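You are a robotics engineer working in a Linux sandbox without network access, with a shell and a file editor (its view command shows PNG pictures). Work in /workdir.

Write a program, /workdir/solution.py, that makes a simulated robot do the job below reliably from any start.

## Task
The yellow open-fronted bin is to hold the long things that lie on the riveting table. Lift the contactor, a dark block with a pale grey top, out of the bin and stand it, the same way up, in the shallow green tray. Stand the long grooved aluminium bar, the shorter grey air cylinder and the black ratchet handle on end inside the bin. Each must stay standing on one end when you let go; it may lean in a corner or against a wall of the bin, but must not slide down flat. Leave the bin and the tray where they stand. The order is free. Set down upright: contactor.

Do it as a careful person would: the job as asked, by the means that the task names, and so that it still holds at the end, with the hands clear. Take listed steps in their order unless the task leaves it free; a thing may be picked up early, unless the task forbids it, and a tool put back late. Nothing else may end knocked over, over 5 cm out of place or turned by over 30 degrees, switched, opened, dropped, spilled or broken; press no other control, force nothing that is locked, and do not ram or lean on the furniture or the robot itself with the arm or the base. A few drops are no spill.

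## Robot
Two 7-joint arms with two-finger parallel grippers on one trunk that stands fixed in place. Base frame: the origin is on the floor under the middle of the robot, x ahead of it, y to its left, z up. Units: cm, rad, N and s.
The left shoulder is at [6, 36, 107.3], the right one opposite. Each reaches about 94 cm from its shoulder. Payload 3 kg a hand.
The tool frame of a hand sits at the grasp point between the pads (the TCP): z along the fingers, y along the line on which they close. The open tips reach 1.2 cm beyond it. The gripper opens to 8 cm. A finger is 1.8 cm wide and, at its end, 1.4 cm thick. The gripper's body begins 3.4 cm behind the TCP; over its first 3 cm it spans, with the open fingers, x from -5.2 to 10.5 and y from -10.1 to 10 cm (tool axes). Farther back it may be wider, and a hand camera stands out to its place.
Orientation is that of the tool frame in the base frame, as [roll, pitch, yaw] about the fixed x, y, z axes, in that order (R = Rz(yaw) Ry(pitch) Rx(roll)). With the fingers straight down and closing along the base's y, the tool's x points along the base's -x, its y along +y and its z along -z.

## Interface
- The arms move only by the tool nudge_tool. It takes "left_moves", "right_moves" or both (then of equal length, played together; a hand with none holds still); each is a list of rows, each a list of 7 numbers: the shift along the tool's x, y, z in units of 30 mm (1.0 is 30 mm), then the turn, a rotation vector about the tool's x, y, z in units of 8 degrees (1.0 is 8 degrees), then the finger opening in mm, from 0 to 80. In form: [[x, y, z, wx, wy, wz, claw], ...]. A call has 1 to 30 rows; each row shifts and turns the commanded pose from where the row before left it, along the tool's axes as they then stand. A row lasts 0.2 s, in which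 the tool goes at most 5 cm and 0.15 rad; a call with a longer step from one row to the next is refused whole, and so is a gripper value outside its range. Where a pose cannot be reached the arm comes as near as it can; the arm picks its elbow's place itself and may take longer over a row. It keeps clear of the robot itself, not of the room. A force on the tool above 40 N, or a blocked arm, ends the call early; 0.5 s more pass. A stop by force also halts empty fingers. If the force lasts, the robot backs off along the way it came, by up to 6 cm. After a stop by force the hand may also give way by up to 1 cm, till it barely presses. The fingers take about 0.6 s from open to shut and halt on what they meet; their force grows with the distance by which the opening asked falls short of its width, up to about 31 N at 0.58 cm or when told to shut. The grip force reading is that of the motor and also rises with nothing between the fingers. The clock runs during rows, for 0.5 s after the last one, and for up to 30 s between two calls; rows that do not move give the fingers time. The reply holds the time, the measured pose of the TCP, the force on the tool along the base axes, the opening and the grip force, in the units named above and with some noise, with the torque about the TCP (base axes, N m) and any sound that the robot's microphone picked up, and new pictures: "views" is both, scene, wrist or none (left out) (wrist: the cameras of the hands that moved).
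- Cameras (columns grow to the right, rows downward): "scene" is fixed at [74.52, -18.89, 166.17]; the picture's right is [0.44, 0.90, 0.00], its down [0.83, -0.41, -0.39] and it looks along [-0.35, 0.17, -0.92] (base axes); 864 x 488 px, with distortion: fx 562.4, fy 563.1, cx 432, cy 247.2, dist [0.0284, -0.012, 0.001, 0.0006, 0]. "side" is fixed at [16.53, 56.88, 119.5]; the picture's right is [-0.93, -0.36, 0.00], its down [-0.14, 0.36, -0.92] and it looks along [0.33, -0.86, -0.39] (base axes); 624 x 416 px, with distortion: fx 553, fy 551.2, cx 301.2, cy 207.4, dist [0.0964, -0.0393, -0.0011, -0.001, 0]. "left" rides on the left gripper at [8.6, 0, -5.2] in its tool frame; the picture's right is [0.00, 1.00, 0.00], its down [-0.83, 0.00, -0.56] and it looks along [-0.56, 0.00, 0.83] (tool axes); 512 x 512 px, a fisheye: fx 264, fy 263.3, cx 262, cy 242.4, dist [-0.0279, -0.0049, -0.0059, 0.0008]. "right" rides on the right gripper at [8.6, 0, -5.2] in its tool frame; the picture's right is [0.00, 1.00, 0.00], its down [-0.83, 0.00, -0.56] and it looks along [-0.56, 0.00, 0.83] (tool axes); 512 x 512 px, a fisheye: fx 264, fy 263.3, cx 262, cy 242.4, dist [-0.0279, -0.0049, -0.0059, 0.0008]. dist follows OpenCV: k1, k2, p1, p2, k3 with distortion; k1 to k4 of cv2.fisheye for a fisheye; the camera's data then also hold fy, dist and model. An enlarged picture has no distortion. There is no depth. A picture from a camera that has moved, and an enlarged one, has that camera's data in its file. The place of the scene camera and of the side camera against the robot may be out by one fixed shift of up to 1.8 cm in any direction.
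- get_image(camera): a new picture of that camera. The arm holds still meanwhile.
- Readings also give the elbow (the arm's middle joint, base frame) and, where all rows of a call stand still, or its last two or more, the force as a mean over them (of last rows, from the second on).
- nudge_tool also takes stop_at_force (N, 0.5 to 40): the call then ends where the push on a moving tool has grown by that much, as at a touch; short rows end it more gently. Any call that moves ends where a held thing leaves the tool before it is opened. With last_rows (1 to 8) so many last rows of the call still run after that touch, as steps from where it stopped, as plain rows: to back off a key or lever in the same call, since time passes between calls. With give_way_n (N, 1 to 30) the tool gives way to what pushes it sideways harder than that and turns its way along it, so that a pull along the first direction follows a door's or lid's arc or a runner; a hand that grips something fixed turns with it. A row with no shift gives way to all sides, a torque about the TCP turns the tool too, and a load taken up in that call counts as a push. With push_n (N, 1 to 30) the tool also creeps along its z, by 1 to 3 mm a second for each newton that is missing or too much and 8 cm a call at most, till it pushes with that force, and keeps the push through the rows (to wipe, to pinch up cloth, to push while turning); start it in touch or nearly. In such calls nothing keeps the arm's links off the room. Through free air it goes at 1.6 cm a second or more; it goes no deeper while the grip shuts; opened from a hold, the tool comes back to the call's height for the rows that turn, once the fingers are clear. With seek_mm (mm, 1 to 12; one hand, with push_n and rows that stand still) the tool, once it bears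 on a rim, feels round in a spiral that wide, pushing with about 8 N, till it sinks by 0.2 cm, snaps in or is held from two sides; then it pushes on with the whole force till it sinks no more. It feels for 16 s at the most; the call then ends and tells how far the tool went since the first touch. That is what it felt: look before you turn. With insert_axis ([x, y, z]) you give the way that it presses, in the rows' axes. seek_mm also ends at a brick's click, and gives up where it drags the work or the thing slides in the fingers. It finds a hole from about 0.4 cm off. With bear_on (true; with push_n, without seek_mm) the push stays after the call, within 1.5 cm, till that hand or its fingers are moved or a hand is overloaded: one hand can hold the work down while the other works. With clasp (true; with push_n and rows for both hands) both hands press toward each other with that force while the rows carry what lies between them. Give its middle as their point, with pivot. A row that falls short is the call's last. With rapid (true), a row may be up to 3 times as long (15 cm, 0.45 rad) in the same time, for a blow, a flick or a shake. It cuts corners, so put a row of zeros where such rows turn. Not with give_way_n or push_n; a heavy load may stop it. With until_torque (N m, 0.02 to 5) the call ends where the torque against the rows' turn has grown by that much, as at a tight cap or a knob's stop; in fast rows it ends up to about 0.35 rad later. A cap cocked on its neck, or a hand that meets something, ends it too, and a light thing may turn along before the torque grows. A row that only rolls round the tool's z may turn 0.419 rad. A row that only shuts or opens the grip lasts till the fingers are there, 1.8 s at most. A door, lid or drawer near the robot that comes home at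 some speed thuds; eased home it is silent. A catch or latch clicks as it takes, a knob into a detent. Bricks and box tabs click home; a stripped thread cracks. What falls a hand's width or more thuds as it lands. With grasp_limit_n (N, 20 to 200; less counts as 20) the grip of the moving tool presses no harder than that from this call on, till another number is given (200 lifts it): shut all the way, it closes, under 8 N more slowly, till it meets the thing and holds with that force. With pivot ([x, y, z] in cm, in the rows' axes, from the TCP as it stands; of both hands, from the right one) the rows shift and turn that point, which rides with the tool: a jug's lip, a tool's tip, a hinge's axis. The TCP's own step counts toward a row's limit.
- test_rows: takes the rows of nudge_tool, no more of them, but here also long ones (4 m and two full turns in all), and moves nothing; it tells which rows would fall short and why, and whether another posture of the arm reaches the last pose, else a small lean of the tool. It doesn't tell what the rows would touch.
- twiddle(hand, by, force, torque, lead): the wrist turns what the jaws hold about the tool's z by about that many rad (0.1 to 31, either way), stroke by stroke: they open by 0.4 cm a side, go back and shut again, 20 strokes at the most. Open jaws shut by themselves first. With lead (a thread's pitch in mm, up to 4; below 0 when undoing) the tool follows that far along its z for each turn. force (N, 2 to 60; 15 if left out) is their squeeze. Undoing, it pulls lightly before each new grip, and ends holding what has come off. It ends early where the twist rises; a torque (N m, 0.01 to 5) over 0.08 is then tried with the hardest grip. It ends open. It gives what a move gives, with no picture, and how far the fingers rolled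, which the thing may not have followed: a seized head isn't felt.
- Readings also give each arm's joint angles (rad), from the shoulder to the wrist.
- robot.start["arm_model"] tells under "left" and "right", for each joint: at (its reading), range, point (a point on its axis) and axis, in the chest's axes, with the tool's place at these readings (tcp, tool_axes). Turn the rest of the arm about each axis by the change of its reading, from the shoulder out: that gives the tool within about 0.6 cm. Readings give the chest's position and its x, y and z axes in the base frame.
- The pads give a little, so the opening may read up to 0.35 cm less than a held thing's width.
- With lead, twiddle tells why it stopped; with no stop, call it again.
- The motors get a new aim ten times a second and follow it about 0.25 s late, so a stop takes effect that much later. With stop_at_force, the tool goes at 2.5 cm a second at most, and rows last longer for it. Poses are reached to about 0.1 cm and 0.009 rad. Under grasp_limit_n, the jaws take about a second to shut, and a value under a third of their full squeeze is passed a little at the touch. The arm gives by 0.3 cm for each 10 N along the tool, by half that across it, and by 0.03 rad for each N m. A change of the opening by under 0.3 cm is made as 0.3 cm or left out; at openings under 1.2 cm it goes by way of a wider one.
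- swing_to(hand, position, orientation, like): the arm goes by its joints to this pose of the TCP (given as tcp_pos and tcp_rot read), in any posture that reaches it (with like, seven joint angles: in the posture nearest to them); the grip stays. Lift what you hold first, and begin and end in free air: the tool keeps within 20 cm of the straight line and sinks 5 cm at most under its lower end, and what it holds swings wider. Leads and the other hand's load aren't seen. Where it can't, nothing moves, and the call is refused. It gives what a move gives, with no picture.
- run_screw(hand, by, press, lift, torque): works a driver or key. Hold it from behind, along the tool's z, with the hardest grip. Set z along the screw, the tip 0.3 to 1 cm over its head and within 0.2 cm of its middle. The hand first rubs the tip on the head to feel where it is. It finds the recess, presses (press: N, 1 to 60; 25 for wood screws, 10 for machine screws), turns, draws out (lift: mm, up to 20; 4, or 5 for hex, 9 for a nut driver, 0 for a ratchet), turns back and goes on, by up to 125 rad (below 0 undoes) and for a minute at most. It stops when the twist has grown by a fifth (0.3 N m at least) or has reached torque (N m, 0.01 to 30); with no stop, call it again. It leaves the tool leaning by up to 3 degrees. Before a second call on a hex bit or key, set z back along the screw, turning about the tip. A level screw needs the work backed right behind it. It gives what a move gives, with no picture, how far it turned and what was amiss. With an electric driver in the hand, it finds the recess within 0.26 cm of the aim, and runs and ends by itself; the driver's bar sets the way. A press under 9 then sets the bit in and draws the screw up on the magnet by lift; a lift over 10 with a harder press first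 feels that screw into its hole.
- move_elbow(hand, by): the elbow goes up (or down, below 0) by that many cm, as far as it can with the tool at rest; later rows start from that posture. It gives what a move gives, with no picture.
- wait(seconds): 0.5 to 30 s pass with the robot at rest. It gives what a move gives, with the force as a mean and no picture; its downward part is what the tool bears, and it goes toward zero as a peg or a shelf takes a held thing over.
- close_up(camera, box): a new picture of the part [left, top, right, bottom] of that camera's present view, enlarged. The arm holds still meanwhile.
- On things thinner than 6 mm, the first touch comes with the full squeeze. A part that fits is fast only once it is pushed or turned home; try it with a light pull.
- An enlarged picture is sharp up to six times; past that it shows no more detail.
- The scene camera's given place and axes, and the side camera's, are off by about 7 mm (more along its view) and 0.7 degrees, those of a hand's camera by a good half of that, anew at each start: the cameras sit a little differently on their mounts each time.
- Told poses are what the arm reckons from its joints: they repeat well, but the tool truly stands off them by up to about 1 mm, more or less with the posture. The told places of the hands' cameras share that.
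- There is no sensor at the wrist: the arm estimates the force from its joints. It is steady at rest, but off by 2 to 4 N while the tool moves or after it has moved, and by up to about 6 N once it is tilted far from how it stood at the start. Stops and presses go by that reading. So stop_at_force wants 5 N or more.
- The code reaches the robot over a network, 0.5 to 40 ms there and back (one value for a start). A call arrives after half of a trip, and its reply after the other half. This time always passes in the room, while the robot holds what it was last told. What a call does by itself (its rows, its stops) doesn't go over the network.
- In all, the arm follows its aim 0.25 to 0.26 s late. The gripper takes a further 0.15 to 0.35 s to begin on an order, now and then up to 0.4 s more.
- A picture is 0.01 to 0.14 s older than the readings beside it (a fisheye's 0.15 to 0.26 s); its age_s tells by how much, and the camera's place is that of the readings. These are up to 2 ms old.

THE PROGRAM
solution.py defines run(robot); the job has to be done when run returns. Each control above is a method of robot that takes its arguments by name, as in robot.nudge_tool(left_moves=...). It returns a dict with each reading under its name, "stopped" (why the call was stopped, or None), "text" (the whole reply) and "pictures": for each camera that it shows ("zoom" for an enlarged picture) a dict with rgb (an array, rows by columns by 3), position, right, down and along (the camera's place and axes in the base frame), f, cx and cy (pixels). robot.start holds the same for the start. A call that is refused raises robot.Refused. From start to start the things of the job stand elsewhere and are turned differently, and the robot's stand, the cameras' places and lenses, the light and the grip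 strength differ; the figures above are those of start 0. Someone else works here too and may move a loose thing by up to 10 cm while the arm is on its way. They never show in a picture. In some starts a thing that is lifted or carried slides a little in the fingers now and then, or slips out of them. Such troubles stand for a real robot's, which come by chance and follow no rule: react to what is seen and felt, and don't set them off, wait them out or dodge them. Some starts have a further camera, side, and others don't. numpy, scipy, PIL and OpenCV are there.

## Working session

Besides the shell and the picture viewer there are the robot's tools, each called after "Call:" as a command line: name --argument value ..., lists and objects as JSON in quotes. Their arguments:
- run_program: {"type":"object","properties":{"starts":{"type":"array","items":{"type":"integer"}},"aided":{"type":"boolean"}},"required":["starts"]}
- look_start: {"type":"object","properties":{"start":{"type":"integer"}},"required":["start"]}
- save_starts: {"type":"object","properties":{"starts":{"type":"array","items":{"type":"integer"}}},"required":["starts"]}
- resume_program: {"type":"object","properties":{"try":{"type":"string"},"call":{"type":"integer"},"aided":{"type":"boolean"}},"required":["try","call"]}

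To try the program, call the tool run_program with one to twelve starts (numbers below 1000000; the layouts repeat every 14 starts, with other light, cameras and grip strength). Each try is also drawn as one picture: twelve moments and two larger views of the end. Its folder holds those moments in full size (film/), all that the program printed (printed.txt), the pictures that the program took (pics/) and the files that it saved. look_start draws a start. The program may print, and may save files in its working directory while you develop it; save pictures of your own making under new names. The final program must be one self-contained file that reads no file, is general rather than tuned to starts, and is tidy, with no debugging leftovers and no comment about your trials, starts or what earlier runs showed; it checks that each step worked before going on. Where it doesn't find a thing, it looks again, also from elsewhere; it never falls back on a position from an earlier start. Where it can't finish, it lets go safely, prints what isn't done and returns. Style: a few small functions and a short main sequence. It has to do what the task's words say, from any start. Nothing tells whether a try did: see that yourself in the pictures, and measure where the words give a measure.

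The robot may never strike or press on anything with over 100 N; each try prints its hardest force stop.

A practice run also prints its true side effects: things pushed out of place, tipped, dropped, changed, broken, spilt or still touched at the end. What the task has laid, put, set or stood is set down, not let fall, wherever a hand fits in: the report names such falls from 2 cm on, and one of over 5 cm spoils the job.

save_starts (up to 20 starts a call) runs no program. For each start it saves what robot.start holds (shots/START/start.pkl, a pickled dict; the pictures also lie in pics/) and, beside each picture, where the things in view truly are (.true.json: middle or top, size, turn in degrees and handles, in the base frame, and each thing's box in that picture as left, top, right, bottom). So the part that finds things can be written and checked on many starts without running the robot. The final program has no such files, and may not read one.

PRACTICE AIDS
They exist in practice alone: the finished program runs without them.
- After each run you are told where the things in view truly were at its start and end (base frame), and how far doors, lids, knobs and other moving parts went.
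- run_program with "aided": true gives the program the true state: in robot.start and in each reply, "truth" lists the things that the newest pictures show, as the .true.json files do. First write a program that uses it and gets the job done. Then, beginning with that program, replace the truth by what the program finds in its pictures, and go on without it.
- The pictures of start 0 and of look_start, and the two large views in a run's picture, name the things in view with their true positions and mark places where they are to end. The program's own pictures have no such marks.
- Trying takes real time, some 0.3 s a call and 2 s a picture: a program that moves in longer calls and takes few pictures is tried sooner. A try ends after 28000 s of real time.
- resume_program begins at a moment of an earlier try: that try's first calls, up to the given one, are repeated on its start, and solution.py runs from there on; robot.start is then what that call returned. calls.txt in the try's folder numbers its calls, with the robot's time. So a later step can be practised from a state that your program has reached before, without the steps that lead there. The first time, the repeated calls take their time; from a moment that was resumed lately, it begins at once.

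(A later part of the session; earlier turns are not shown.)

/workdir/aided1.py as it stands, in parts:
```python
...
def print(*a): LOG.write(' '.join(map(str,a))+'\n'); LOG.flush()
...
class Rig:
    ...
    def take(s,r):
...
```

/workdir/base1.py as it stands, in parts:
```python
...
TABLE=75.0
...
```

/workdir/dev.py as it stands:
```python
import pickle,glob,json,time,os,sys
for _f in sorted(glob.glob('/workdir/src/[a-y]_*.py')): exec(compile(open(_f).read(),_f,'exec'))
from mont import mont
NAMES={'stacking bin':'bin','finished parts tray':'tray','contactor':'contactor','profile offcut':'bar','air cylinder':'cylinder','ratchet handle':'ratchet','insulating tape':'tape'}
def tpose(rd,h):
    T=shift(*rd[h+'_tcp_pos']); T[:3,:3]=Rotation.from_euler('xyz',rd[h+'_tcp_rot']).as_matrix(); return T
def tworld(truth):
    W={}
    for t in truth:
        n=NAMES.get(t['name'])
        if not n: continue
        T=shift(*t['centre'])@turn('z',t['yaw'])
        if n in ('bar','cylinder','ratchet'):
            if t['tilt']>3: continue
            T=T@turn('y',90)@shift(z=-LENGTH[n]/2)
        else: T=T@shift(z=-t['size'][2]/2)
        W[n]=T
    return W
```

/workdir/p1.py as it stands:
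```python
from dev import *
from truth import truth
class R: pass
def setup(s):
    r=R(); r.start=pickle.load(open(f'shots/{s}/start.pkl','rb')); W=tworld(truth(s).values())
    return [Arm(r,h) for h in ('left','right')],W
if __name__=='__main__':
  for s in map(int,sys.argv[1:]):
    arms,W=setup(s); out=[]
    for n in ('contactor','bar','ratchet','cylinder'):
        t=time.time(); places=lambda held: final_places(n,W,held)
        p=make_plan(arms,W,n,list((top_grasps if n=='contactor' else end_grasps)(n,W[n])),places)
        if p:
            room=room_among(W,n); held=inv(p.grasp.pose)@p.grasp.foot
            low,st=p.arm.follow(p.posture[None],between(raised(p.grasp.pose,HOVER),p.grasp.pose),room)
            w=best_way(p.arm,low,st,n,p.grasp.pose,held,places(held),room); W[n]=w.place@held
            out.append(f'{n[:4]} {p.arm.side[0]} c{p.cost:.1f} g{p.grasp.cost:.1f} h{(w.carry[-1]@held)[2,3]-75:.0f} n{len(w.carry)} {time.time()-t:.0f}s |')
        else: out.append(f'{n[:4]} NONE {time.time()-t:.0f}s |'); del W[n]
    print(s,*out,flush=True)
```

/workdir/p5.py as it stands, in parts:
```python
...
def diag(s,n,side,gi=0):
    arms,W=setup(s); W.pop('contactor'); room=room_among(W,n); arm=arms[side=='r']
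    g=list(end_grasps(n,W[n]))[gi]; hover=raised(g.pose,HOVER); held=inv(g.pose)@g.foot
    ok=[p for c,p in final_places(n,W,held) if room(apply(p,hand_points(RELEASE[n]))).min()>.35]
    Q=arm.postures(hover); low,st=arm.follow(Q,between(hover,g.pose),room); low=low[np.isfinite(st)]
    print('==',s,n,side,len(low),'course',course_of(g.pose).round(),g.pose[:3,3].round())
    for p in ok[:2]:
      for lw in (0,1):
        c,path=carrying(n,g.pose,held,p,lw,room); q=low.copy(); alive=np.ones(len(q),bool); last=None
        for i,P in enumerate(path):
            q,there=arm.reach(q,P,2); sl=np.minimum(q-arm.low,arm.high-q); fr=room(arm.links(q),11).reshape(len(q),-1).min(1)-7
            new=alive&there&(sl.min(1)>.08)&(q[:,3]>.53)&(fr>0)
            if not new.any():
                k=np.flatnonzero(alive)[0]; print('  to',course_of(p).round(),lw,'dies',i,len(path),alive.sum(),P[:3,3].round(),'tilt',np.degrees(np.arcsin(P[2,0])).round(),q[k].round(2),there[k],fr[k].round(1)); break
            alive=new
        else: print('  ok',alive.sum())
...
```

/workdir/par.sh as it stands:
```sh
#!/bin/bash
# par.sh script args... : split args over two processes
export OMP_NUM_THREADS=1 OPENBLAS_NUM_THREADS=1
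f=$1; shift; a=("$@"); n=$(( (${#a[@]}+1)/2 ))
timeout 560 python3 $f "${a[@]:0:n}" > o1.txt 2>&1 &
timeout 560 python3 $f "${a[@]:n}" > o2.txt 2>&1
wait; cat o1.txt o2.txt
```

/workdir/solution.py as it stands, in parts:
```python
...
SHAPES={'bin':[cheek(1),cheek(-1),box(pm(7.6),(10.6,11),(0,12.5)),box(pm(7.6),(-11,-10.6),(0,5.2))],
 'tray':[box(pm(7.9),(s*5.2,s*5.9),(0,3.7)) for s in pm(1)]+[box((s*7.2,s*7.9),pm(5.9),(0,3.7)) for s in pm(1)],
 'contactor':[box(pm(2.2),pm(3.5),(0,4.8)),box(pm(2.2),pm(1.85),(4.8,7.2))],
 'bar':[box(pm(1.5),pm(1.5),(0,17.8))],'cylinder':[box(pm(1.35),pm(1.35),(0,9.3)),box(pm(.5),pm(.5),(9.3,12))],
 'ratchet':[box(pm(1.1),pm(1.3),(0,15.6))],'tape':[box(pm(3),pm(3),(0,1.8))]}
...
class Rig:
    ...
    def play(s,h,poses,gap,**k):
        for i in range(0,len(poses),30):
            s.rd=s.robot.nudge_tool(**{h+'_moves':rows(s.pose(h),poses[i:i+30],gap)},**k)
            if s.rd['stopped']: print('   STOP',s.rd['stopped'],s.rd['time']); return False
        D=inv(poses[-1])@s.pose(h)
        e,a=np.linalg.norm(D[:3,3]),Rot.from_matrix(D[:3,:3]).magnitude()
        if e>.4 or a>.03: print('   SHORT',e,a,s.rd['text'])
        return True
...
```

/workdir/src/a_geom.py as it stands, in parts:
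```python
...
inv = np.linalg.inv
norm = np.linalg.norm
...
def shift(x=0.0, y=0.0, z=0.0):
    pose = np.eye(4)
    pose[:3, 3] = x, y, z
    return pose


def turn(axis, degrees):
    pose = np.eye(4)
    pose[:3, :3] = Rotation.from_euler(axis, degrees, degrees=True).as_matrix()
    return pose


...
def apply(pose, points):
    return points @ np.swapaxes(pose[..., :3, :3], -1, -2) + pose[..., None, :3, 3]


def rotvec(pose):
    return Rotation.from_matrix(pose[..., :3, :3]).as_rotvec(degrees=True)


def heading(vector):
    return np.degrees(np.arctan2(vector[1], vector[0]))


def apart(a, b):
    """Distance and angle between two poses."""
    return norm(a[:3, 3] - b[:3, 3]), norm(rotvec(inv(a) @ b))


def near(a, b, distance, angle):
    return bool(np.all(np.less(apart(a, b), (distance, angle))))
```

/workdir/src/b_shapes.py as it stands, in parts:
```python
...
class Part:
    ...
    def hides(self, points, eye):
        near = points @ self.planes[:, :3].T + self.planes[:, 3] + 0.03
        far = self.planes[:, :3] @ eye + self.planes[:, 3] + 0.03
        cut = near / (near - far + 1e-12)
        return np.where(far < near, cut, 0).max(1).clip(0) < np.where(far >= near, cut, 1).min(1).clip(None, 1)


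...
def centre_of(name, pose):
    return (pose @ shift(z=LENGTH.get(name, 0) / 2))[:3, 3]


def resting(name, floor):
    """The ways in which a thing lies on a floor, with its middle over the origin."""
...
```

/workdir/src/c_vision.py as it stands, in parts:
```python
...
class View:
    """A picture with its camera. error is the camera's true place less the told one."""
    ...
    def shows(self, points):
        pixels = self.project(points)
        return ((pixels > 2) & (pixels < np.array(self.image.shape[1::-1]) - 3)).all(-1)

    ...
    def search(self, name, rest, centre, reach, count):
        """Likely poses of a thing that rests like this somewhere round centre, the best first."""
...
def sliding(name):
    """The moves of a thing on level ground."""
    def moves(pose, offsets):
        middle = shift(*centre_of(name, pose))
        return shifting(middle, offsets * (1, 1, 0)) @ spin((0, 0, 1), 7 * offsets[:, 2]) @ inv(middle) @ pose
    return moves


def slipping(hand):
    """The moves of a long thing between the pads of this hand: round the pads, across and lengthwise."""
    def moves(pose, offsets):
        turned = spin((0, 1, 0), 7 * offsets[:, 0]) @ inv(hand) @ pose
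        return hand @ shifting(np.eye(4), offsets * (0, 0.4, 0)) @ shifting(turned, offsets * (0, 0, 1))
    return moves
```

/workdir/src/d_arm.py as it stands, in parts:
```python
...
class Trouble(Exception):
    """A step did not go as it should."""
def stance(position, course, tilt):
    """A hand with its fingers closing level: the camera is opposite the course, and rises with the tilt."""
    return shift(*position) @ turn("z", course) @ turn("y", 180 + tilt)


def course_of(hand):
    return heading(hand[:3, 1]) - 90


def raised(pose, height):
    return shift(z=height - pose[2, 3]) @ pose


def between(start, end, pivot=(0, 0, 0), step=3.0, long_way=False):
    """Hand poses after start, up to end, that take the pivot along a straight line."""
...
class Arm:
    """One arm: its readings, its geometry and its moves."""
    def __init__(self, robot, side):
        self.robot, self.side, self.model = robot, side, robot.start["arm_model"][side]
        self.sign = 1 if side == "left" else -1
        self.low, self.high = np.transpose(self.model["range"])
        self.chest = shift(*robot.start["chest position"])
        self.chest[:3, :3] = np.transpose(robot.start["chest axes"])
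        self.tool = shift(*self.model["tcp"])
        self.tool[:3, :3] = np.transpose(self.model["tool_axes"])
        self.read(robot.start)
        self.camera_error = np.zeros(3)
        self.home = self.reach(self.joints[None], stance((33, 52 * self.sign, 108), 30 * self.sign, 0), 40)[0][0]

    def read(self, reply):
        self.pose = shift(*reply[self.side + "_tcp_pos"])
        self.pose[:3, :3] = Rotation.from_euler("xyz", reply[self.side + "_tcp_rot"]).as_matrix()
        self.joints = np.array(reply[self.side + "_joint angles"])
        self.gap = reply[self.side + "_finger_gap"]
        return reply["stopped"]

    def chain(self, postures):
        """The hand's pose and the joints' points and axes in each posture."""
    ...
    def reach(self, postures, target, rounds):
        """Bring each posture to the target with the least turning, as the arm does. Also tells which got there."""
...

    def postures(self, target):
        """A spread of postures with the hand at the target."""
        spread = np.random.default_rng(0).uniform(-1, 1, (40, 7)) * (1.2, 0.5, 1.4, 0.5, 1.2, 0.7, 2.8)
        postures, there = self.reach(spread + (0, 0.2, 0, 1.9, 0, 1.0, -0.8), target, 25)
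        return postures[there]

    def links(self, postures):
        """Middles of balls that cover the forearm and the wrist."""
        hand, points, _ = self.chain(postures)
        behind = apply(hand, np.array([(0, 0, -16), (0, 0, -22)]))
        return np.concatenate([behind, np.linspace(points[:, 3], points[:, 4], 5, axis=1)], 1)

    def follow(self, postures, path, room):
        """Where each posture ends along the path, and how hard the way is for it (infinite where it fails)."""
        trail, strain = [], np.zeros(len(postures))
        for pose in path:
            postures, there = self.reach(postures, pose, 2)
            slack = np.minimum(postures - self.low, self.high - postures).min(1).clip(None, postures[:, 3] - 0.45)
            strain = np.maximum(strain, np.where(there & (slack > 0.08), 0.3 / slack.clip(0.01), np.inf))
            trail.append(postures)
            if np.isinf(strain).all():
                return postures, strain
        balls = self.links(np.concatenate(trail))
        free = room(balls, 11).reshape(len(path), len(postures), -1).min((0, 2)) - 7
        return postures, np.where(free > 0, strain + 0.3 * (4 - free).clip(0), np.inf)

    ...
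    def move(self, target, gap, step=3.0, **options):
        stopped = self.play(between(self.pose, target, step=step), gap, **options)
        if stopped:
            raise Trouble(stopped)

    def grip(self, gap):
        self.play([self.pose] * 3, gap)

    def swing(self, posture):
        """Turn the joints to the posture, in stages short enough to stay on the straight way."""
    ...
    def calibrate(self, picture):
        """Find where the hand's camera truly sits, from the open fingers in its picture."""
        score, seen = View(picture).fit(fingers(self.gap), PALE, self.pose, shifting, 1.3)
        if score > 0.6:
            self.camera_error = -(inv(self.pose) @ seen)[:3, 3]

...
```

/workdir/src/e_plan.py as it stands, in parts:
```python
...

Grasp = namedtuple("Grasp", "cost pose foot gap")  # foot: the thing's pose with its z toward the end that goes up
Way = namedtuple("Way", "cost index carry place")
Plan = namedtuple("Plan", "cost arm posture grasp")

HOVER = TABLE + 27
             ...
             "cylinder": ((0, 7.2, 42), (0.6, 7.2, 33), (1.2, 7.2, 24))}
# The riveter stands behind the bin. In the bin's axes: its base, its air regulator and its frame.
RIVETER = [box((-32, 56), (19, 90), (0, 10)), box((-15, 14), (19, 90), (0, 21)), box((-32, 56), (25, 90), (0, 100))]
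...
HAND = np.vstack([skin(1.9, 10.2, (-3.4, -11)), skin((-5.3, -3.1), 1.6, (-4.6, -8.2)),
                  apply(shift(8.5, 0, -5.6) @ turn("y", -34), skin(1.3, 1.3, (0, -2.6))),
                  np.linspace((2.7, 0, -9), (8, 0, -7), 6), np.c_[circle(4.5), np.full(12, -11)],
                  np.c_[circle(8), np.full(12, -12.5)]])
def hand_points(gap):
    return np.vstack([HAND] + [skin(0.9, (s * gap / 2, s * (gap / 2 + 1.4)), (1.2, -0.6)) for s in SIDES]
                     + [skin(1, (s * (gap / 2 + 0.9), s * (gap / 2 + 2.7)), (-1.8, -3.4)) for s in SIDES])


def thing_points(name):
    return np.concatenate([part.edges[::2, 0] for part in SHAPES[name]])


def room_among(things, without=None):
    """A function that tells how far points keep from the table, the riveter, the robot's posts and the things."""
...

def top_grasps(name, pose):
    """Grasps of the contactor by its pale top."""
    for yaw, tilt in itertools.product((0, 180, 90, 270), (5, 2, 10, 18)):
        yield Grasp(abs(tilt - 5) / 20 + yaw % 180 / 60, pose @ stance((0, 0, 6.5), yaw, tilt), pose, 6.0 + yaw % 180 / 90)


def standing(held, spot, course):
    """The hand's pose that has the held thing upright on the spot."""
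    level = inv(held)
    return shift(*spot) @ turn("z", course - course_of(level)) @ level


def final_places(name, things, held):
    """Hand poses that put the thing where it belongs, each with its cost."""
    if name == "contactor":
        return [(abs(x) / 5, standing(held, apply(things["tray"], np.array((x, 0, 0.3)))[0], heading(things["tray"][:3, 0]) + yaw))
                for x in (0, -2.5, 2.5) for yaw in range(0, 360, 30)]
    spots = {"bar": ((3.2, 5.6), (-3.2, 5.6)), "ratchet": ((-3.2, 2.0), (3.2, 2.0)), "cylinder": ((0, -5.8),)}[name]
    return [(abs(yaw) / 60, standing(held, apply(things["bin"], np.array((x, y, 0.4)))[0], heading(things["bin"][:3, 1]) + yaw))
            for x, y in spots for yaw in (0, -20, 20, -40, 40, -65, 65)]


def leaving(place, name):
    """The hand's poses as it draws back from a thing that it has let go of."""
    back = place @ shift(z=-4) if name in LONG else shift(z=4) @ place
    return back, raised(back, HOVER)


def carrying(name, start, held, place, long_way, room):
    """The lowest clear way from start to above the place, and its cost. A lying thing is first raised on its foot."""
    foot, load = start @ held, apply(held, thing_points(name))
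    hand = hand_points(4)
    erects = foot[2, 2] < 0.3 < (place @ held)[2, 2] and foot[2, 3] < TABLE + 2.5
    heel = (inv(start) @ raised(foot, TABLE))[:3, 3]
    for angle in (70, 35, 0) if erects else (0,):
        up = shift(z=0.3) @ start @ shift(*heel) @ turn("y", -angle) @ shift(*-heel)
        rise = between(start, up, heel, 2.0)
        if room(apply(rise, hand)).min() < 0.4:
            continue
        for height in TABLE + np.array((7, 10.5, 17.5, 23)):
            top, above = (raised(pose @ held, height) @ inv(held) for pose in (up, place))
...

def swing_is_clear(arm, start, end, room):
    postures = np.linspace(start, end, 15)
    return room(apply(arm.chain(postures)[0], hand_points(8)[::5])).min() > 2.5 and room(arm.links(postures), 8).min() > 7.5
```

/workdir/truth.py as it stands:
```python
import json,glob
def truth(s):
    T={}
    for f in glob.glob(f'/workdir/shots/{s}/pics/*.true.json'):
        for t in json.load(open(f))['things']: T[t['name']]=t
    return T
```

```bash
cd /workdir && sed -i 's/.min((0, 2)) - 7/.min((0, 2)) - 6/' src/d_arm.py && sed -i 's/min(1)-7/min(1)-6/; s/    for p in ok\[:2\]:/    for p in ok[:2]*(len(low)>0):/; s/        for i,P in enumerate(path):/        if path is None: print("  no carry"); continue\n        for i,P in enumerate(path):/' p5.py && ./par.sh p5.py 2:r:l 3:r:r 10:b:l 13:b:l 5:cy:l 12:cy:l;  ./par.sh p2.py 13:b 10:b 10:r 10:cy 3:cy 0:r 1:r | cut -c1-150
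```

```text
== 2 ratchet l 0 course 32.0 [40.  2. 77.]
== 3 ratchet r 17 course -127.0 [ 65. -15.  77.]
  to 85.0 0 dies 5 43 1 [ 67. -12.  84.] tilt 8.0 [ 1.15  0.87 -0.89  1.81  1.02  0.84  1.97] False 14.2
  to 85.0 1 dies 5 53 1 [ 67. -12.  84.] tilt 8.0 [ 1.15  0.87 -0.89  1.81  1.02  0.84  1.97] False 14.2
  to -20.0 0 dies 5 37 1 [ 67. -12.  84.] tilt 8.0 [ 1.15  0.87 -0.89  1.81  1.02  0.84  1.97] False 14.2
  to -20.0 1 dies 5 60 1 [ 67. -12.  84.] tilt 8.0 [ 1.15  0.87 -0.89  1.81  1.02  0.84  1.97] False 14.2
== 10 bar l 17 course -221.0 [73. 32. 77.]
  to -45.0 0 dies 5 48 1 [76. 29. 86.] tilt 6.0 [ 0.81  0.97 -0.93  1.58  0.97  1.    2.01] True 15.6
  to -45.0 1 dies 5 49 1 [76. 29. 86.] tilt 6.0 [ 0.81  0.97 -0.93  1.58  0.97  1.    2.01] True 15.6
  to -65.0 0 dies 5 45 1 [76. 29. 86.] tilt 6.0 [ 0.81  0.97 -0.93  1.58  0.97  1.    2.01] True 15.6
  to -65.0 1 dies 5 52 1 [76. 29. 86.] tilt 6.0 [ 0.81  0.97 -0.93  1.58  0.97  1.    2.01] True 15.6
== 13 bar l 34 course -73.0 [54. 12. 77.]
  no carry
  no carry
  no carry
  no carry
== 5 cylinder l 19 course -215.0 [ 40. -18.  77.]
  to -45.0 0 dies 4 47 1 [ 41. -20.  81.] tilt 10.0 [ 0.2   0.97  0.9   1.81 -1.19  0.79 -2.03] False 15.6
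  to -45.0 1 dies 4 50 1 [ 41. -20.  81.] tilt 10.0 [ 0.2   0.97  0.9   1.81 -1.19  0.79 -2.03] False 15.6
== 12 cylinder l 6 course -217.0 [34. -5. 77.]
  to -45.0 0 dies 2 47 1 [34. -6. 79.] tilt 23.0 [ 1.37  0.58 -0.5   2.11 -2.31 -0.18 -0.45] False 9.9
  to -45.0 1 dies 2 50 1 [34. -6. 79.] tilt 23.0 [ 1.37  0.58 -0.5   2.11 -2.31 -0.18 -0.45] False 9.9
== 13 bar [52. 19. 76.] -73
   g0.0 c-73 bin-0.2
   g0.6 c-73 bin-0.1
   g1.0 c-73 bin-0.1
   g1.2 c-73 bin-0.1
   g0.0 c-253 rest1.0 places 10/14 | l ik23 sw22 down19 rest14.0 placeik 6 carry 12 foll 000000000000 | r ik0 sw0
   g0.6 c-253 rest1.0 places 10/14 | l ik25 sw24 down17 bin15.4 placeik 6 carry 12 foll 000000000000 | r ik0 sw0
   g1.0 c-253 rest1.0 places 14/14 | l ik22 sw22 down20 rest13.6 placeik 6 carry 12 foll 000000000000 | r ik0 sw0
   g1.2 c-253 rest1.1 places 8/14 | l ik27 sw27 down18 bin14.6 placeik 6 carry 12 foll 000000000000 | r ik0 sw0
== 10 bar [78. 27. 76.] 139
   g0.0 c-221 rest1.0 places 10/14 | l ik24 sw24 down17 rest14.0 placeik 6 carry 12 foll 000000000000 | r ik0 sw0
   g0.6 c-221 rest1.0 places 10/14 | l ik25 sw25 down13 rest15.9 placeik 6 carry 12 foll 000000000000 | r ik0 sw0
   g1.0 c-221 rest1.0 places 14/14 | l ik25 sw25 down17 rest13.6 placeik 6 carry 12 foll 000000000000 | r ik0 sw0
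   g1.2 c-221 rest1.1 places 8/14 | l ik12 sw12 down7 bin16.2 placeik 6 carry 12 foll 000000000000 | r ik0 sw0
   g0.0 c-41 tape-0.3
   g0.6 c-41 bin0.7 places 10/14 | l ik0 sw0 | r ik0 sw0
   g1.0 c-41 tape-0.5
   g1.2 c-41 bin0.7 places 8/14 | l ik0 sw0 | r ik0 sw0
== 10 ratchet [53. -4. 76.] 47
   g0.0 c47 bin0.2
   g2.0 c47 bin-0.2
   g2.5 c47 bin-0.2
== 10 cylinder [ 48. -17.  76.] 33
   g0.0 c33 tray-0.2
   g0.6 c33 tray-0.2
   g1.2 c33 tray-0.2
== 3 cylinder [ 78. -18.  76.] 44
   g0.0 c44 rest1.0 places 1/7 | l ik0 sw0 | r ik0 sw0
   g0.6 c44 rest1.0 places 0/7 | l ik0 sw0 | r ik0 sw0
   g1.2 c44 rest1.0 places 0/7 | l ik0 sw0 | r ik0 sw0
== 0 ratchet [ 41. -11.  76.] -49
   g0.0 c-49 cylinder-0.1
   g2.0 c-49 cylinder-0.4
   g2.5 c-49 cylinder-0.4
== 1 ratchet [50.  2. 76.] -47
   g0.0 c-47 tray-0.2
   g2.0 c-47 tray-0.1
   g2.5 c-47 tray0.1
```

```bash
cd /workdir && python3 - <<'EOF'
s=open('src/e_plan.py').read()
a=s.index("def top_grasps"); b=s.index("def swing_is_clear")
s=s[:a]+'''def top_grasps(name, pose):
    """Grasps of the contactor by its pale top."""
    for yaw, tilt in itertools.product((0, 180, 90, 270), (6, 2, 11, 22, -10, -22)):
        yield Grasp(abs(tilt - 6) / 25 + yaw % 180 / 60, pose @ stance((0, 0, 6.5), yaw, tilt), pose, 6.0 + yaw % 180 / 90)


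def final_grasps(name, pose):
    return list((end_grasps if name in LONG else top_grasps)(name, pose))


def final_places(name, things, held):
    """Hand poses that stand the held thing where it belongs, each with its cost."""
    level = turn("z", -course_of(inv(held))) @ inv(held)
    if name == "contactor":
        return [(np.hypot(x, y) / 3, things["tray"] @ shift(x, y, 0.3) @ turn("z", yaw) @ level)
                for x, y in ((0, 0), (-2.8, 0), (2.8, 0)) for yaw in range(0, 360, 30)]
    return [(abs(yaw) / 60, things["bin"] @ shift(x, y, 0.4) @ turn("z", 90 + yaw) @ level)
            for x, y in STANDS[name] for yaw in (0, -20, 20, -40, 40, -65, 65)]


def hover(arm, pose):
    """A pose high over the given one, drawn in toward the shoulder where the arm would be stretched."""
    wrist = (pose @ shift(z=-21))[:2, 3] - arm.shoulder[:2]
    return shift(*wrist * min(0, 71 / norm(wrist) - 1)) @ raised(pose, HOVER)


def through(start, *poses, **options):
    return np.concatenate([between(a, b, **options) for a, b in zip((start, *poses), poses)])


def approach(arm, grasp):
    return through(hover(arm, grasp), shift(z=10) @ grasp, grasp)


def leaving(arm, place, name):
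    """The way back from a thing that the hand has let go of: out along the fingers, then up."""
    back = place @ shift(z=-4)
    return np.concatenate([between(place, back, step=1.0), through(back, shift(z=6) @ back, hover(arm, back))])


def rising(start, held, angle):
    """The way on which a lying thing is raised by the angle while its foot stays at the table."""
    heel = (inv(start) @ raised(start @ held, TABLE))[:3, 3]
    return between(start, shift(z=0.3) @ start @ shift(*heel) @ turn("y", -angle) @ shift(*-heel), heel, 2.0)


def carrying(name, start, held, place, long_way, room):
    """The lowest clear way from start to above the place."""
    hand, load = hand_points(4), apply(held, thing_points(name))
    for height in TABLE + np.array((7, 10.5, 17.5, 23)):
        top, above = (raised(pose @ held, height) @ inv(held) for pose in (start, place))
        lift, across = between(start, top, step=2.0), between(top, above, held[:3, 3], long_way=long_way)
        upright = np.concatenate([lift, between(above, place)])
        if (room(apply(shift(z=-2.5) @ across, load)).min() > 1.3 and room(apply(across, hand)).min() > 1.3
                and room(apply(shift(z=1) @ upright, load)).min() > -0.1 and room(apply(upright, hand)).min() > 0.35):
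            return np.concatenate([lift, across])


def clear_places(name, held, places, room):
    """The places with room for the thing and the opened hand, the cheapest first."""
    hand, options = hand_points(RELEASE[name]), []
    for cost, place in places:
        free = room(apply(np.array([place, place @ shift(z=-2), place @ shift(z=-4)]), hand)).min()
        if free > 0.35 and room(apply(shift(z=1.5) @ place @ held, thing_points(name))).min() > 0.9:
            options.append((cost + 1.5 * max(0, 1.5 - free), place))
    return sorted(options, key=lambda option: option[0])


def best_way(arm, postures, strain, name, start, held, places, room, limit=np.inf):
    """The easiest way, under the limit, on which one of the postures takes the held thing to one of the places."""
    best, foot = None, start @ held
    erects = places and foot[2, 2] < 0.3 < (places[0][1] @ held)[2, 2] and foot[2, 3] < TABLE + 2.5
    for extra, angle in ((0, 70), (0.6, 35), (1.4, 0)) if erects else ((0, 0),):
        rise = rising(start, held, angle)
        if room(apply(rise, hand_points(4))).min() < 0.35:
            continue
        risen, first = arm.follow(postures, rise, room)
        first = np.maximum(first, strain)
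        for (cost, place), long_way in itertools.product(places, (False, True)):
            if extra + cost + first.min() + 0.6 >= limit:
                break
            if long_way and abs((course_of(place) - course_of(start) + 180) % 360 - 180) < 60:
                continue
            carry = carrying(name, rise[-1], held, place, long_way, room)
            if carry is not None:
                path = np.concatenate([carry, between(carry[-1], place), leaving(arm, place, name)[3:]])
                total = extra + cost + len(carry) / 40 + np.maximum(first, arm.follow(risen, path, room)[1])
                if total.min() < limit:
                    best, limit = Way(total.min(), total.argmin(), np.concatenate([rise, carry]), place), total.min()
    return best


def make_plan(arms, things, name, grasps, places, limit):
    """The easiest grasp, arm and posture, under the limit, from which the thing can be taken to one of its places."""
    room, options, best = room_among(things, name), [], None
    for grasp in grasps:
        free = room(apply(between(shift(z=14) @ grasp.pose, grasp.pose, step=2.0), hand_points(grasp.gap))).min()
        options += [(grasp.cost + 1.5 * max(0, 1.0 - free), grasp)] * bool(free > 0.35)
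    for (cost, grasp), arm in itertools.product(sorted(options, key=lambda option: option[0]), arms):
        if cost + 1.2 > limit:
            break
        held, high = inv(grasp.pose) @ grasp.foot, hover(arm, grasp.pose)
        goals = clear_places(name, held, [goal for goal in places(held) if arm.spans(goal[1])], room)
        postures = arm.postures(high) if goals and arm.spans(grasp.pose) else []
        if len(postures):
            low, strain = arm.follow(postures, approach(arm, grasp.pose), room)
            strain = strain + 0.05 * norm(postures - arm.home, axis=1)
            able = [i for i in np.flatnonzero(strain < limit) if swing_route(arm, arm.home, postures[i], things)]
            way = able and best_way(arm, low[able], strain[able], name, grasp.pose, held, goals, room, limit - cost)
            if way:
                best, limit = Plan(name, arm, postures[able[way.index]], grasp, places), cost + way.cost
    return best


def direct_plan(arms, things, name, limit=7.0):
    return make_plan(arms, things, name, final_grasps(name, things[name]), partial(final_places, name, things), limit)


def good_spots(arms, things, name, ground):
    """Poses on the free table, within the points of ground, from which the thing has an easy way to its place."""
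    room, hull, spots = room_among(things, name), ConvexHull(ground).equations, []
    rest = raised(things[name], TABLE) if name == "contactor" else things[name]
    rest = turn("z", -heading(rest[:3, 2 if name in LONG else 0])) @ shift(*-centre_of(name, rest)[:2]) @ rest
    for x, y, yaw in itertools.product(range(-28, 50, 4), range(-17, 14, 4), range(0, 360, 30)):
        pose = things["bin"] @ shift(x, y, -TABLE) @ turn("z", 90 + yaw) @ rest
        if (hull @ (*centre_of(name, pose)[:2], 1)).max() < 0:
            grasp = final_grasps(name, pose)[0]
            free = min(room(apply(shift(z=2) @ pose, thing_points(name))).min(),
                       room(apply(shift(z=1) @ grasp.pose, hand_points(8))).min())
            if free > 1.5:
                spots.append((min(yaw, 360 - yaw) / 90 + apart(pose, things[name])[0] / 25 - min(free, 3) / 2, pose, grasp))
    spots.sort(key=lambda spot: spot[0])
    tried = []
    for cost, pose, _ in spots:
        if len(tried) < 25 and not any(near(pose, other, 7, 20) for other in tried):
            tried.append(pose)
            if direct_plan(arms, {**things, name: pose}, name, 3.8):
                yield cost, pose


def relay_plan(arms, things, name, ground):
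    """A plan that only lays the thing down where it is easier to take."""
    spots = list(itertools.islice(good_spots(arms, things, name, ground), 4))
    grasps = (middle_grasps if name in LONG else top_grasps)(name, things[name])
    return make_plan(arms, things, name, grasps, lambda held: [(cost + 1.5, pose @ inv(held)) for cost, pose in spots], 12)


def next_plan(arms, things, left, ground):
    """The contactor has to go first. The cylinder, which stands in front of the others, goes last if it can."""
    first = left[:1] if "contactor" in left else [name for name in left if name != "cylinder"] or left
    plans = itertools.chain((direct_plan(arms, things, name) for name in first),
                            (relay_plan(arms, things, name, ground) for name in first),
                            (direct_plan(arms, things, name, 14) for name in (left[:1] if "contactor" in left else left)),
                            (relay_plan(arms, things, name, ground) for name in left if name not in first))
    return next(filter(None, plans), None)


def swing_route(arm, start, end, things):
    """Postures by which the arm gets from start to end in free air: straight, or by way of a halt near the robot."""
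    room = room_among(things)
    for route in ([end], [arm.ready, end], [arm.home, end]):
        postures = np.concatenate([np.linspace(a, b, 12) for a, b in zip([start] + route, route)])
        if room(apply(arm.chain(postures)[0], HAND[::5]), 4).min() > 3 and room(arm.links(postures), 8).min() > 7:
            return route
'''
s=s.replace('Plan = namedtuple("Plan", "cost arm posture grasp")','Plan = namedtuple("Plan", "name arm posture grasp places")')
s=s.replace("# The riveter stands","""STANDS = {"bar": ((3.2, 5.6), (-3.2, 5.6)), "ratchet": ((-3.2, 2.0), (3.2, 2.0)), "cylinder": ((0, -5.8),)}  # in the bin
# The riveter stands""")
open('src/e_plan.py','w').write(s)
s=open('src/d_arm.py').read()
s=s.replace("""        self.home = self.reach(self.joints[None], stance((33, 52 * self.sign, 108), 30 * self.sign, 0), 40)[0][0]
""","""        self.shoulder = apply(self.chest, np.array(self.model["point"][0]))[0]
        self.home, self.ready = (self.reach(self.joints[None], stance((x, y * self.sign, 108), yaw * self.sign, 0), 40)[0][0]
                                 for x, y, yaw in ((33, 52, 30), (38, 10, -40)))
""")
s=s.replace("""    def postures(self""","""    def spans(self, pose):
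        return norm((pose @ shift(z=-21))[:3, 3] - self.shoulder) < 80.5

    def postures(self""")
open('src/d_arm.py','w').write(s)
s=open('src/a_geom.py').read()
s=s.replace("namedtuple\n","namedtuple\nfrom functools import partial\n",1)
open('src/a_geom.py','w').write(s)
EOF
cat > p1.py <<'EOF'
from dev import *
from truth import truth
class R: pass
def setup(s):
    r=R(); r.start=pickle.load(open(f'shots/{s}/start.pkl','rb')); W=tworld(truth(s).values())
    return [Arm(r,h) for h in ('left','right')],W
def ground_of(W):
    return np.vstack([apply(W[n],BOUNDS[n].corners)[:,:2] if n in('bin','tray') else centre_of(n,W[n])[None,:2] for n in W])
def simulate(arms,W):
    out=[]; left=['contactor','bar','ratchet','cylinder']; ground=ground_of(W)
    for k in range(9):
        if not left: break
        t=time.time(); p=next_plan(arms,W,left,ground)
        if not p: out.append(f'NONE {left} {time.time()-t:.0f}s'); break
        n=p.name; room=room_among(W,n); held=inv(p.grasp.pose)@p.grasp.foot
        low,st=p.arm.follow(p.posture[None],approach(p.arm,p.grasp.pose),room)
        w=best_way(p.arm,low,st,n,p.grasp.pose,held,clear_places(n,held,p.places(held),room),room); W[n]=w.place@held
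        fin=isinstance(p.places,partial)
        if fin: left.remove(n)
        out.append(f'{n[:4] if fin else "RELAY-"+n[:4]} {p.arm.side[0]} g{p.grasp.cost:.1f} w{w.cost:.1f} {time.time()-t:.0f}s |')
    return out
if __name__=='__main__':
  for s in map(int,sys.argv[1:]): print(s,*simulate(*setup(s)),flush=True)
EOF
./par.sh p1.py $(seq 0 13)
```

```text
0 cont r g0.0 w0.9 4s | bar l g1.0 w1.1 3s | RELAY-ratc l g0.0 w4.1 21s | ratc r g0.0 w3.3 4s | cyli l g0.0 w3.0 2s |
1 cont l g0.0 w0.8 1s | bar l g1.0 w1.0 2s | RELAY-ratc r g0.0 w3.7 15s | ratc l g0.0 w3.6 1s | cyli l g0.0 w1.8 1s |
2 cont l g0.0 w1.2 4s | bar l g1.0 w1.2 3s | ratc l g2.5 w3.8 5s | cyli l g0.6 w3.4 4s |
3 cont l g0.0 w1.5 3s | bar r g0.0 w1.2 1s | ratc r g2.0 w4.4 7s | RELAY-cyli r g0.0 w3.1 44s | cyli r g0.0 w3.4 2s |
4 cont l g0.0 w0.9 2s | bar r g0.0 w2.3 6s | RELAY-ratc r g0.0 w3.5 17s | ratc l g0.0 w3.7 2s | cyli l g1.2 w3.8 2s |
5 cont r g0.6 w3.0 3s | bar l g0.0 w1.1 1s | ratc l g0.0 w2.7 1s | cyli l g0.0 w3.5 3s |
6 cont l g0.0 w1.0 2s | bar l g0.0 w1.2 1s | ratc l g2.0 w3.1 1s | cyli l g0.0 w2.4 2s |
7 cont l g0.0 w0.8 2s | bar l g0.0 w1.0 1s | ratc r g2.0 w2.5 4s | cyli r g0.0 w3.5 3s |
8 cont l g0.0 w1.4 3s | bar l g1.0 w1.1 4s | ratc l g2.0 w2.8 2s | cyli l g0.0 w2.4 1s |
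9 cont l g0.0 w1.4 3s | bar l g3.0 w1.1 7s | ratc l g0.0 w3.4 2s | cyli l g0.6 w4.1 2s |
10 cont l g0.0 w1.1 3s | RELAY-bar l g0.0 w4.0 55s | bar l g0.6 w2.9 12s | RELAY-ratc r g0.0 w4.1 18s | ratc r g0.0 w3.5 2s | RELAY-cyli l g0.0 w2.6 10s | cyli r g0.0 w2.5 2s |
11 cont r g0.0 w1.0 1s | bar r g0.0 w2.3 9s | ratc r g0.0 w4.0 3s | cyli r g0.0 w4.7 3s |
12 cont l g0.0 w1.0 2s | bar l g0.0 w0.9 1s | ratc r g2.0 w2.5 3s | cyli l g0.0 w3.9 1s |
13 RELAY-cont l g0.0 w2.1 12s | cont r g0.0 w0.9 2s | bar l g0.0 w2.9 2s | ratc r g0.0 w3.0 0s | cyli r g0.0 w2.0 1s |
```

```bash
cd /workdir && sed -i 's/name: pose}, name, 3.8)/name: pose}, name, 4.5)/' src/e_plan.py && python3 - <<'EOF'
s=open('src/e_plan.py').read()
s=s.replace('"name arm posture grasp places")','"name arm posture grasp places final")')
s=s.replace("Plan(name, arm, postures[able[way.index]], grasp, places)","Plan(name, arm, postures[able[way.index]], grasp, places, final)")
s=s.replace("def make_plan(arms, things, name, grasps, places, limit):","def make_plan(arms, things, name, grasps, places, limit, final):")
s=s.replace("partial(final_places, name, things), limit)","partial(final_places, name, things), limit, True)")
s=s.replace("for cost, pose in spots], 12)","for cost, pose in spots], 12, False)")
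open('src/e_plan.py','w').write(s)
EOF
cat > src/f_cell.py <<'EOF'


# ---------------------------------------------------------------- the job

SURE = {"bin": 0.6, "tray": 0.6, "tape": 0.8, "contactor": 0.6, "bar": 0.85, "cylinder": 0.55, "ratchet": 0.8}
TWINS = {"bar": shift(z=LENGTH["bar"]) @ turn("x", 180), "contactor": turn("z", 180), "tray": turn("z", 180)}


class Cell:
    """What is known of the table, and the steps of the job."""

    def __init__(self, robot):
        self.robot, self.arms = robot, [Arm(robot, side) for side in ("left", "right")]
        self.things, self.seen_from, self.done = {}, {}, set()
        self.scene_error = self.ground = None
        for arm in self.arms:
            arm.calibrate(robot.start["pictures"][arm.side])

    def others(self, name):
        return [(SHAPES[other], pose) for other, pose in self.things.items() if other != name]

    def possible(self, name, pose):
        """Is the pose on the table in front of the riveter, and not inside another thing?"""
        if name == "bin" or "bin" not in self.things:
            return True
        x, y, _ = apply(inv(self.things["bin"]), centre_of(name, pose))[0]
        inside = room_among(self.things, name)(apply(shift(z=0.5) @ pose, thing_points(name))) < 0
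        return -40 < x < 55 and -28 < y < 19 and inside.mean() < 0.05

    def locate(self, view, name, centre, reach):
        """The pose of a thing that rests somewhere round the centre, or None."""
        known = [self.things[name]] if name in self.things else []
        guesses = known + [pose for rest in resting(name, TABLE + 0.3 * (name == "contactor"))
                           for pose in view.search(name, rest, centre, reach, 3 + reach // 10)]
        fits = [view.fit(SHAPES[name], TINTS[name], pose, sliding(name), 0.9, self.others(name))
                for pose in guesses if self.possible(name, pose)]
        score, pose = max(fits, key=lambda fit: fit[0], default=(0, None))
        if score < SURE[name]:
            return None
        return min(pose, pose @ TWINS.get(name, np.eye(4)), key=lambda twin: apart(twin, (known or [pose])[0])[1])

    def travel(self, arm, posture):
        """Take the empty hand to the posture while the other arm waits at home."""
        for mover, goal in [(other, other.home) for other in self.arms if other is not arm] + [(arm, posture)]:
            route = [] if abs(mover.joints - goal).max() < 0.03 else swing_route(mover, mover.joints, goal, self.things)
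            if route is None:
                raise Trouble("no free way for the arm")
            for halt in route:
                mover.swing(halt)

    def overviews(self):
        """Views of the whole table: the fixed camera's first, then the hands' from several places."""
        self.travel(self.arms[0], self.arms[0].home)
        error = np.zeros(3) if self.scene_error is None else self.scene_error
        yield View(self.robot.get_image(camera="scene")["pictures"]["scene"], error)
        for (x, y, course), arm in itertools.product(((38, 10, -10), (30, -12, 10), (46, 24, -45)), self.arms):
            postures = arm.postures(stance((x, y * arm.sign, 108), course * arm.sign, -10))
            posture = min(postures, key=lambda option: norm(option - arm.ready), default=arm.ready)
            if swing_route(arm, arm.joints, posture, self.things):
                self.travel(arm, posture)
                yield arm.view()

    def find_missing(self):
        """Look, from one place after another, for the things whose pose is not known."""
        views = self.overviews()
        while set(SHAPES) - {"tape"} - set(self.things) - self.done and (view := next(views, None)):
            for name in [name for name in SHAPES if name not in {*self.things, *self.done}]:
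                pose = self.locate(view, name, (58, 0), 42)
                if pose is not None:
                    self.things[name], self.seen_from[name] = pose, np.inf
        if not {"bin", "tray"} <= set(self.things):
            raise Trouble("the bin or the tray is not to be seen")
        if self.ground is None:
            self.ground = np.vstack([apply(pose, BOUNDS[name].corners if name in ("bin", "tray") else BOUNDS[name].corners.mean(0))
                                     for name, pose in self.things.items()])[:, :2]

    def review(self, view, name):
        """Correct a thing's pose from a hand's view, if that is nearer than those before or shows it elsewhere."""
        old = self.things[name]
        pose = self.locate(view, name, centre_of(name, old), 12)
        if pose is None:
            return False
        if name == "bin" and self.scene_error is None:
            self.scene_error = (pose - old)[:3, 3]
            self.ground = self.ground + self.scene_error[:2]
            self.things.update({other: shift(*self.scene_error) @ place for other, place in self.things.items()})
        distance = norm(centre_of(name, pose) - view.eye)
        if distance < self.seen_from[name] or not near(pose, old, 1.0, 4):
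            self.things[name], self.seen_from[name] = pose, distance
        return True

    def look_round(self, arm, name):
        """Correct the poses of the things that are in good view of the hand."""
        view = arm.view()
        for other in [other for other in self.things if other != name and other not in self.done]:
            corners = apply(self.things[other], BOUNDS[other].corners)
            if view.shows(corners).all() and norm(corners.mean(0) - view.eye) < 42 and not PALM.hides(
                    apply(inv(arm.pose), corners), apply(inv(arm.pose), view.eye)[0]).any():
                self.review(view, other)
        return view

    def pick(self, plan):
        """Come down on the thing, looking again on the way, and grip it. Returns its pose in the hand."""
        name, arm, grasp = plan.name, plan.arm, plan.grasp
        planned = self.things[name]
        self.travel(arm, plan.posture)
        arm.grip(grasp.gap)
        for height in (10, 4, 0):
            if not self.review(self.look_round(arm, name) if height == 10 else arm.view(), name):
                del self.things[name]
                raise Trouble("not where it was")
            target = self.things[name] @ inv(planned) @ grasp.pose
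            down = between(shift(z=10) @ target, target, step=2.0)
            if (not near(target, grasp.pose, 2.0, 8)
                    or room_among(self.things, name)(apply(down, hand_points(grasp.gap))).min() < 0.2):
                raise Trouble("it has to be taken another way")
            arm.move(shift(z=height) @ target, grasp.gap, **({} if height == 10 else {"stop_at_force": 12}))
        arm.grip(0)
        if not 0.6 < arm.gap < 4.8:
            raise Trouble("the fingers missed it")
        return inv(grasp.pose) @ grasp.foot

    def held_now(self, view, arm, name, held):
        """The held thing's pose in the hand: as before, unless the view shows that it has slid or swung."""
        if name not in LONG or any(part.hides(apply(inv(pose) @ arm.pose @ held, np.array([(0, 0, 1.0)])), apply(inv(pose), view.eye)[0])[0]
                                   for parts, pose in self.others(name) for part in parts):
            return held
        moves, fits = slipping(arm.pose), []
        for angle, slide in itertools.product((0, 10, -10, 22, -22, -35, -48, -62), (0, -1.6, 1.6)):
            guess = moves(arm.pose @ held, np.array([(angle / 7, 0, slide)]))[0]
            score, pose = view.fit(SHAPES[name], TINTS[name], guess, moves, 1.0, self.others(name))
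            now = inv(arm.pose) @ pose
            angle, slide = rotvec(now @ inv(held))[1], (inv(held) - inv(now))[2, 3]
            fits.append((score - 0.05 * min(abs(angle) / 4, 3) - 0.08 * abs(slide), angle, slide))
        score, angle, slide = max(fits)
        if score < 0.5 or abs(angle) < 3 and abs(slide) < 0.8:
            return held
        return turn("y", angle) @ held @ shift(z=slide)

    def set_down(self, plan, held):
        """Carry the thing to its place and lower it till it stands there. Returns its pose in the hand."""
        name, arm = plan.name, plan.arm
        for attempt in range(8):
            room = room_among(self.things, name)
            places = plan.places(held) if attempt < 6 else []
            way = best_way(arm, arm.joints[None], np.zeros(1), name, arm.pose, held, clear_places(name, held, places, room), room)
            if way is None:
                raise Trouble("no way to its place")
            before = held
            for stage in ("carry", "lower", "touch"):
                if stage == "carry":
                    stopped = arm.play(way.carry, 0)
                elif stage == "lower":
                    stopped = arm.play(between(arm.pose, shift(z=2.2) @ way.place, step=1.0), 0, stop_at_force=10)
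                else:
                    touched = arm.play(between(arm.pose, shift(z=-0.9) @ way.place, step=0.15), 0, stop_at_force=6)
                    stopped = not touched
                if stopped or arm.gap < 0.6:
                    arm.grip(0)
                if arm.gap < 0.6:
                    del self.things[name]
                    raise Trouble("it slipped out")
                view = arm.view()
                held = self.held_now(view, arm, name, held)
                if stopped or held is not before:
                    break
            else:
                return held
        raise Trouble("it could not be set down")

    def let_go(self, plan, held):
        """Open the fingers, draw back and see that what has been put in place stands there."""
        name, arm = plan.name, plan.arm
        pose = arm.pose @ held
        self.things[name] = pose
        gap, way = RELEASE[name], leaving(arm, arm.pose, name)
        arm.grip(gap)
        arm.play(way[:8], gap)
        view = arm.view()
        if plan.final:
            self.done.add(name)
        for other in self.done & set(LONG if name in LONG else [name]):
            score, _ = view.fit(SHAPES[other], TINTS[other], self.things[other], sliding(other), 0.7, self.others(other))
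        arm.move(way[-1], gap)

    def back_off(self, arm):
        """Open the hand and lift it clear."""
        if arm.pose[2, 3] < HOVER - 1:
            gap = max(arm.gap, 5.5)
            arm.grip(gap)
            arm.play(through(arm.pose, shift(z=min(10, HOVER - arm.pose[2, 3])) @ arm.pose, hover(arm, arm.pose)), gap)


def run(robot):
    cell, order = Cell(robot), ("contactor", *LONG)
    for _ in range(30):
        try:
            cell.find_missing()
            left = [name for name in order if name in cell.things and name not in cell.done]
            plan = left and next_plan(cell.arms, cell.things, left, cell.ground)
            if not plan:
                break
            held = cell.pick(plan)
            cell.let_go(plan, cell.set_down(plan, held))
        except (Trouble, robot.Refused) as trouble:
            print("Trying again:", trouble)
            for arm in cell.arms:
                cell.back_off(arm)
    cell.travel(cell.arms[0], cell.arms[0].home)
    for name in order:
        if name not in cell.done:
            print("Not done:", name)
EOF
cat > src/z_dev.py <<'EOF'


import pickle, time, traceback, builtins
_LOG=open('log.txt','w'); _T0=time.time(); _S={'truth':{}, 'rec':[], 'time':0, 'pic':0}
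def print(*a): _LOG.write(f"[{_S['time']:5.0f} {time.time()-_T0:4.0f}] "+' '.join(map(str,a))+'\n'); _LOG.flush()
_N={'stacking bin':'bin','finished parts tray':'tray','contactor':'contactor','profile offcut':'bar','air cylinder':'cylinder','ratchet handle':'ratchet','insulating tape':'tape'}
def _err(n,pose):
    t=_S['truth'].get(n)
    if t is None or pose is None: return ''
    c=centre_of(n,pose); d=(c-t['centre'])[:2 if n not in LENGTH else 3].round(1)
    yaw=(heading(pose[:3,2 if n in LONG else 0])-t['yaw']+90)%180-90
    return f"err{d.tolist()} yaw{yaw:.1f} tilt{t['tilt']}"
class _Robot:
    def __init__(s,r): s.r=r; s.start=r.start; s.Refused=r.Refused; s.take(r.start)
    def take(s,r):
        _S['time']=r.get('time',_S['time'])
        if r.get('pictures'): _S['truth']={_N[t['name']]:t for t in r.get('truth') or [] if t['name'] in _N and 'centre' in t}
    def __getattr__(s,k):
        def f(**kw):
            r=getattr(s.r,k)(**kw); s.take(r)
            if k=='get_image': _S['pic']+=1
            if r.get('stopped'): print('   stop:',k,r['stopped'][:70])
            for l in r['text'].split('\n'):
                if 'sound' in l or 'hear' in l or 'out of reach' in l: print('   text:',l[:160])
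            if k=='swing_to':
                d=abs(np.array(r[kw['hand']+'_joint angles'])-kw['like']).max()
                if d>.1: print('   swing off',round(d,2),r['text'][:200])
            return r
        return f
def _wrap(obj,name,after):
    f=getattr(obj,name) if not isinstance(obj,dict) else obj[name]
    def g(*a,**k):
        r=f(*a,**k); after(r,*a); return r
    if isinstance(obj,dict): obj[name]=g
    else: setattr(obj,name,g)
_F=[]
_wrap(View,'fit',lambda r,v,parts,*a:_F.append(r))
def _loc(r,c,view,n,*a):
    F=sorted(_F,key=lambda f:-f[0]); _F.clear()
    far=[f for f in F if norm(centre_of(n,f[1])-centre_of(n,F[0][1]))>1.2]
    print(f"  p{_S['pic']} locate {n} {'ok' if r is not None else 'NO'} {F[0][0] if F else 0:.2f}/{far[0][0] if far else 0:.2f} d{norm(centre_of(n,F[0][1])-view.eye) if F else 0:.0f}",_err(n,F[0][1] if F else None))
_wrap(Cell,'locate',_loc)
def _held(r,c,view,arm,n,held):
    F=list(_F); _F.clear(); o=''
    for f in ([F[0],max(F,key=lambda f:f[0])] if F else []):
        now=inv(arm.pose)@f[1]; o+=f' {f[0]:.2f} a{rotvec(now@inv(held))[1]:.1f} s{(inv(held)-inv(now))[2,3]:.1f} |'
    print(f"  p{_S['pic']} held {n}{o}",'CHANGED' if r is not held else '',f'gap{arm.gap} z{(arm.pose@r)[2,3]-TABLE:.1f}',_err(n,arm.pose@r))
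_wrap(Cell,'held_now',_held)
_wrap(globals(),'next_plan',lambda p,*a:print('PLAN',p and (p.name,p.arm.side,'final' if p.final else 'RELAY',round(p.grasp.cost,1),p.posture.round(1).tolist())))
_wrap(Cell,'pick',lambda r,c,p:print('  picked gap',p.arm.gap,'q',p.arm.joints.round(1).tolist()))
def _lg(r,c,p,held):
    print(f"  p{_S['pic']} let go",p.name,[round(f[0],2) for f in _F],_err(p.name,c.things.get(p.name))); _F.clear()
_wrap(Cell,'let_go',_lg)
_wrap(Arm,'calibrate',lambda r,a,p:(print('cal',a.side,a.camera_error.round(2),round(_F[-1][0],2)),_F.clear()))
_wrap(Arm,'play',lambda r,a,path,gap:r=='the arm fell short' and print('   SHORT',np.round(apart(a.pose,path[-1]),1),a.joints.round(2).tolist()))
_view=Arm.view
def _v(a):
    v=_view(a); _S['rec'].append(dict(pic=_S['pic'],cam={k:x for k,x in v.camera.items() if k!='rgb'},eye=v.eye,pose=a.pose,gap=a.gap,side=a.side,truth=_S['truth'],things=dict(_S['cell'].things),done=set(_S['cell'].done))); return v
Arm.view=_v
_wrap(Cell,'__init__',lambda r,c,*a:_S.update(cell=c))
_run=run
def run(robot):
    try: _run(_Robot(robot))
    except Exception: print(traceback.format_exc())
    print('END'); pickle.dump(_S['rec'],open('rec.pkl','wb'))
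EOF
cat > build.sh <<'EOF'
#!/bin/bash
cat src/[a-y]_*.py > solution.py
[ "$1" = dev ] && cat src/z_dev.py >> solution.py
python3 -m py_compile solution.py && wc -l solution.py
EOF
chmod +x build.sh; ./build.sh dev
```

```text
990 solution.py
```

Call:
run_program --starts '[5]' --aided true

```text
start 5: the program ran to its end; ended at 276 s after 111 calls; force stops 0; side effects: none; picture: runs/011_start5/film.png
truly, at the start (base frame, cm): contactor middle [70.8, 10.0, 79.0], turned -135.0 degrees; done tray top [68.6, -13.0, 75.3], turned -136.0 degrees; air cylinder middle [40.5, -19.1, 76.3], turned 145.0 degrees; profile offcut middle [53.4, 16.5, 76.5], turned -137.0 degrees; ratchet handle middle [49.6, -1.9, 76.1], turned -96.0 degrees; spin riveter air valve middle [60.6, -42.7, 81.1], turned to 0.0 degrees (shut 0.0, open 90.0); finished parts tray middle [68.6, -13.0, 76.8], turned -136.0 degrees; stacking bin middle [72.2, 8.6, 81.2], turned -135.0 degrees; spin riveter peening head middle [86.3, -49.5, 98.9], slid to 0.0 (shut 0.0, open 6.0); insulating tape middle [84.2, 20.6, 75.9], turned -135.0 degrees; spin riveter loading slide middle [85.1, -50.6, 79.7], slid to 0.0 (shut 0.0, open 14.0)
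truly, at the end (base frame, cm): 
truly, parts that move: spin riveter air valve turns from 0 (shut) to 90 (open) degrees: 0 at the start, 0 to 0 on the way, 0 at the end; spin riveter peening head slides from 0 (shut) to 60 (open) mm: 0 at the start, 0 to 0 on the way, 0 at the end; spin riveter loading slide slides from 0 (shut) to 140 (open) mm: 0 at the start, 0 to 0 on the way, 0 at the end
```

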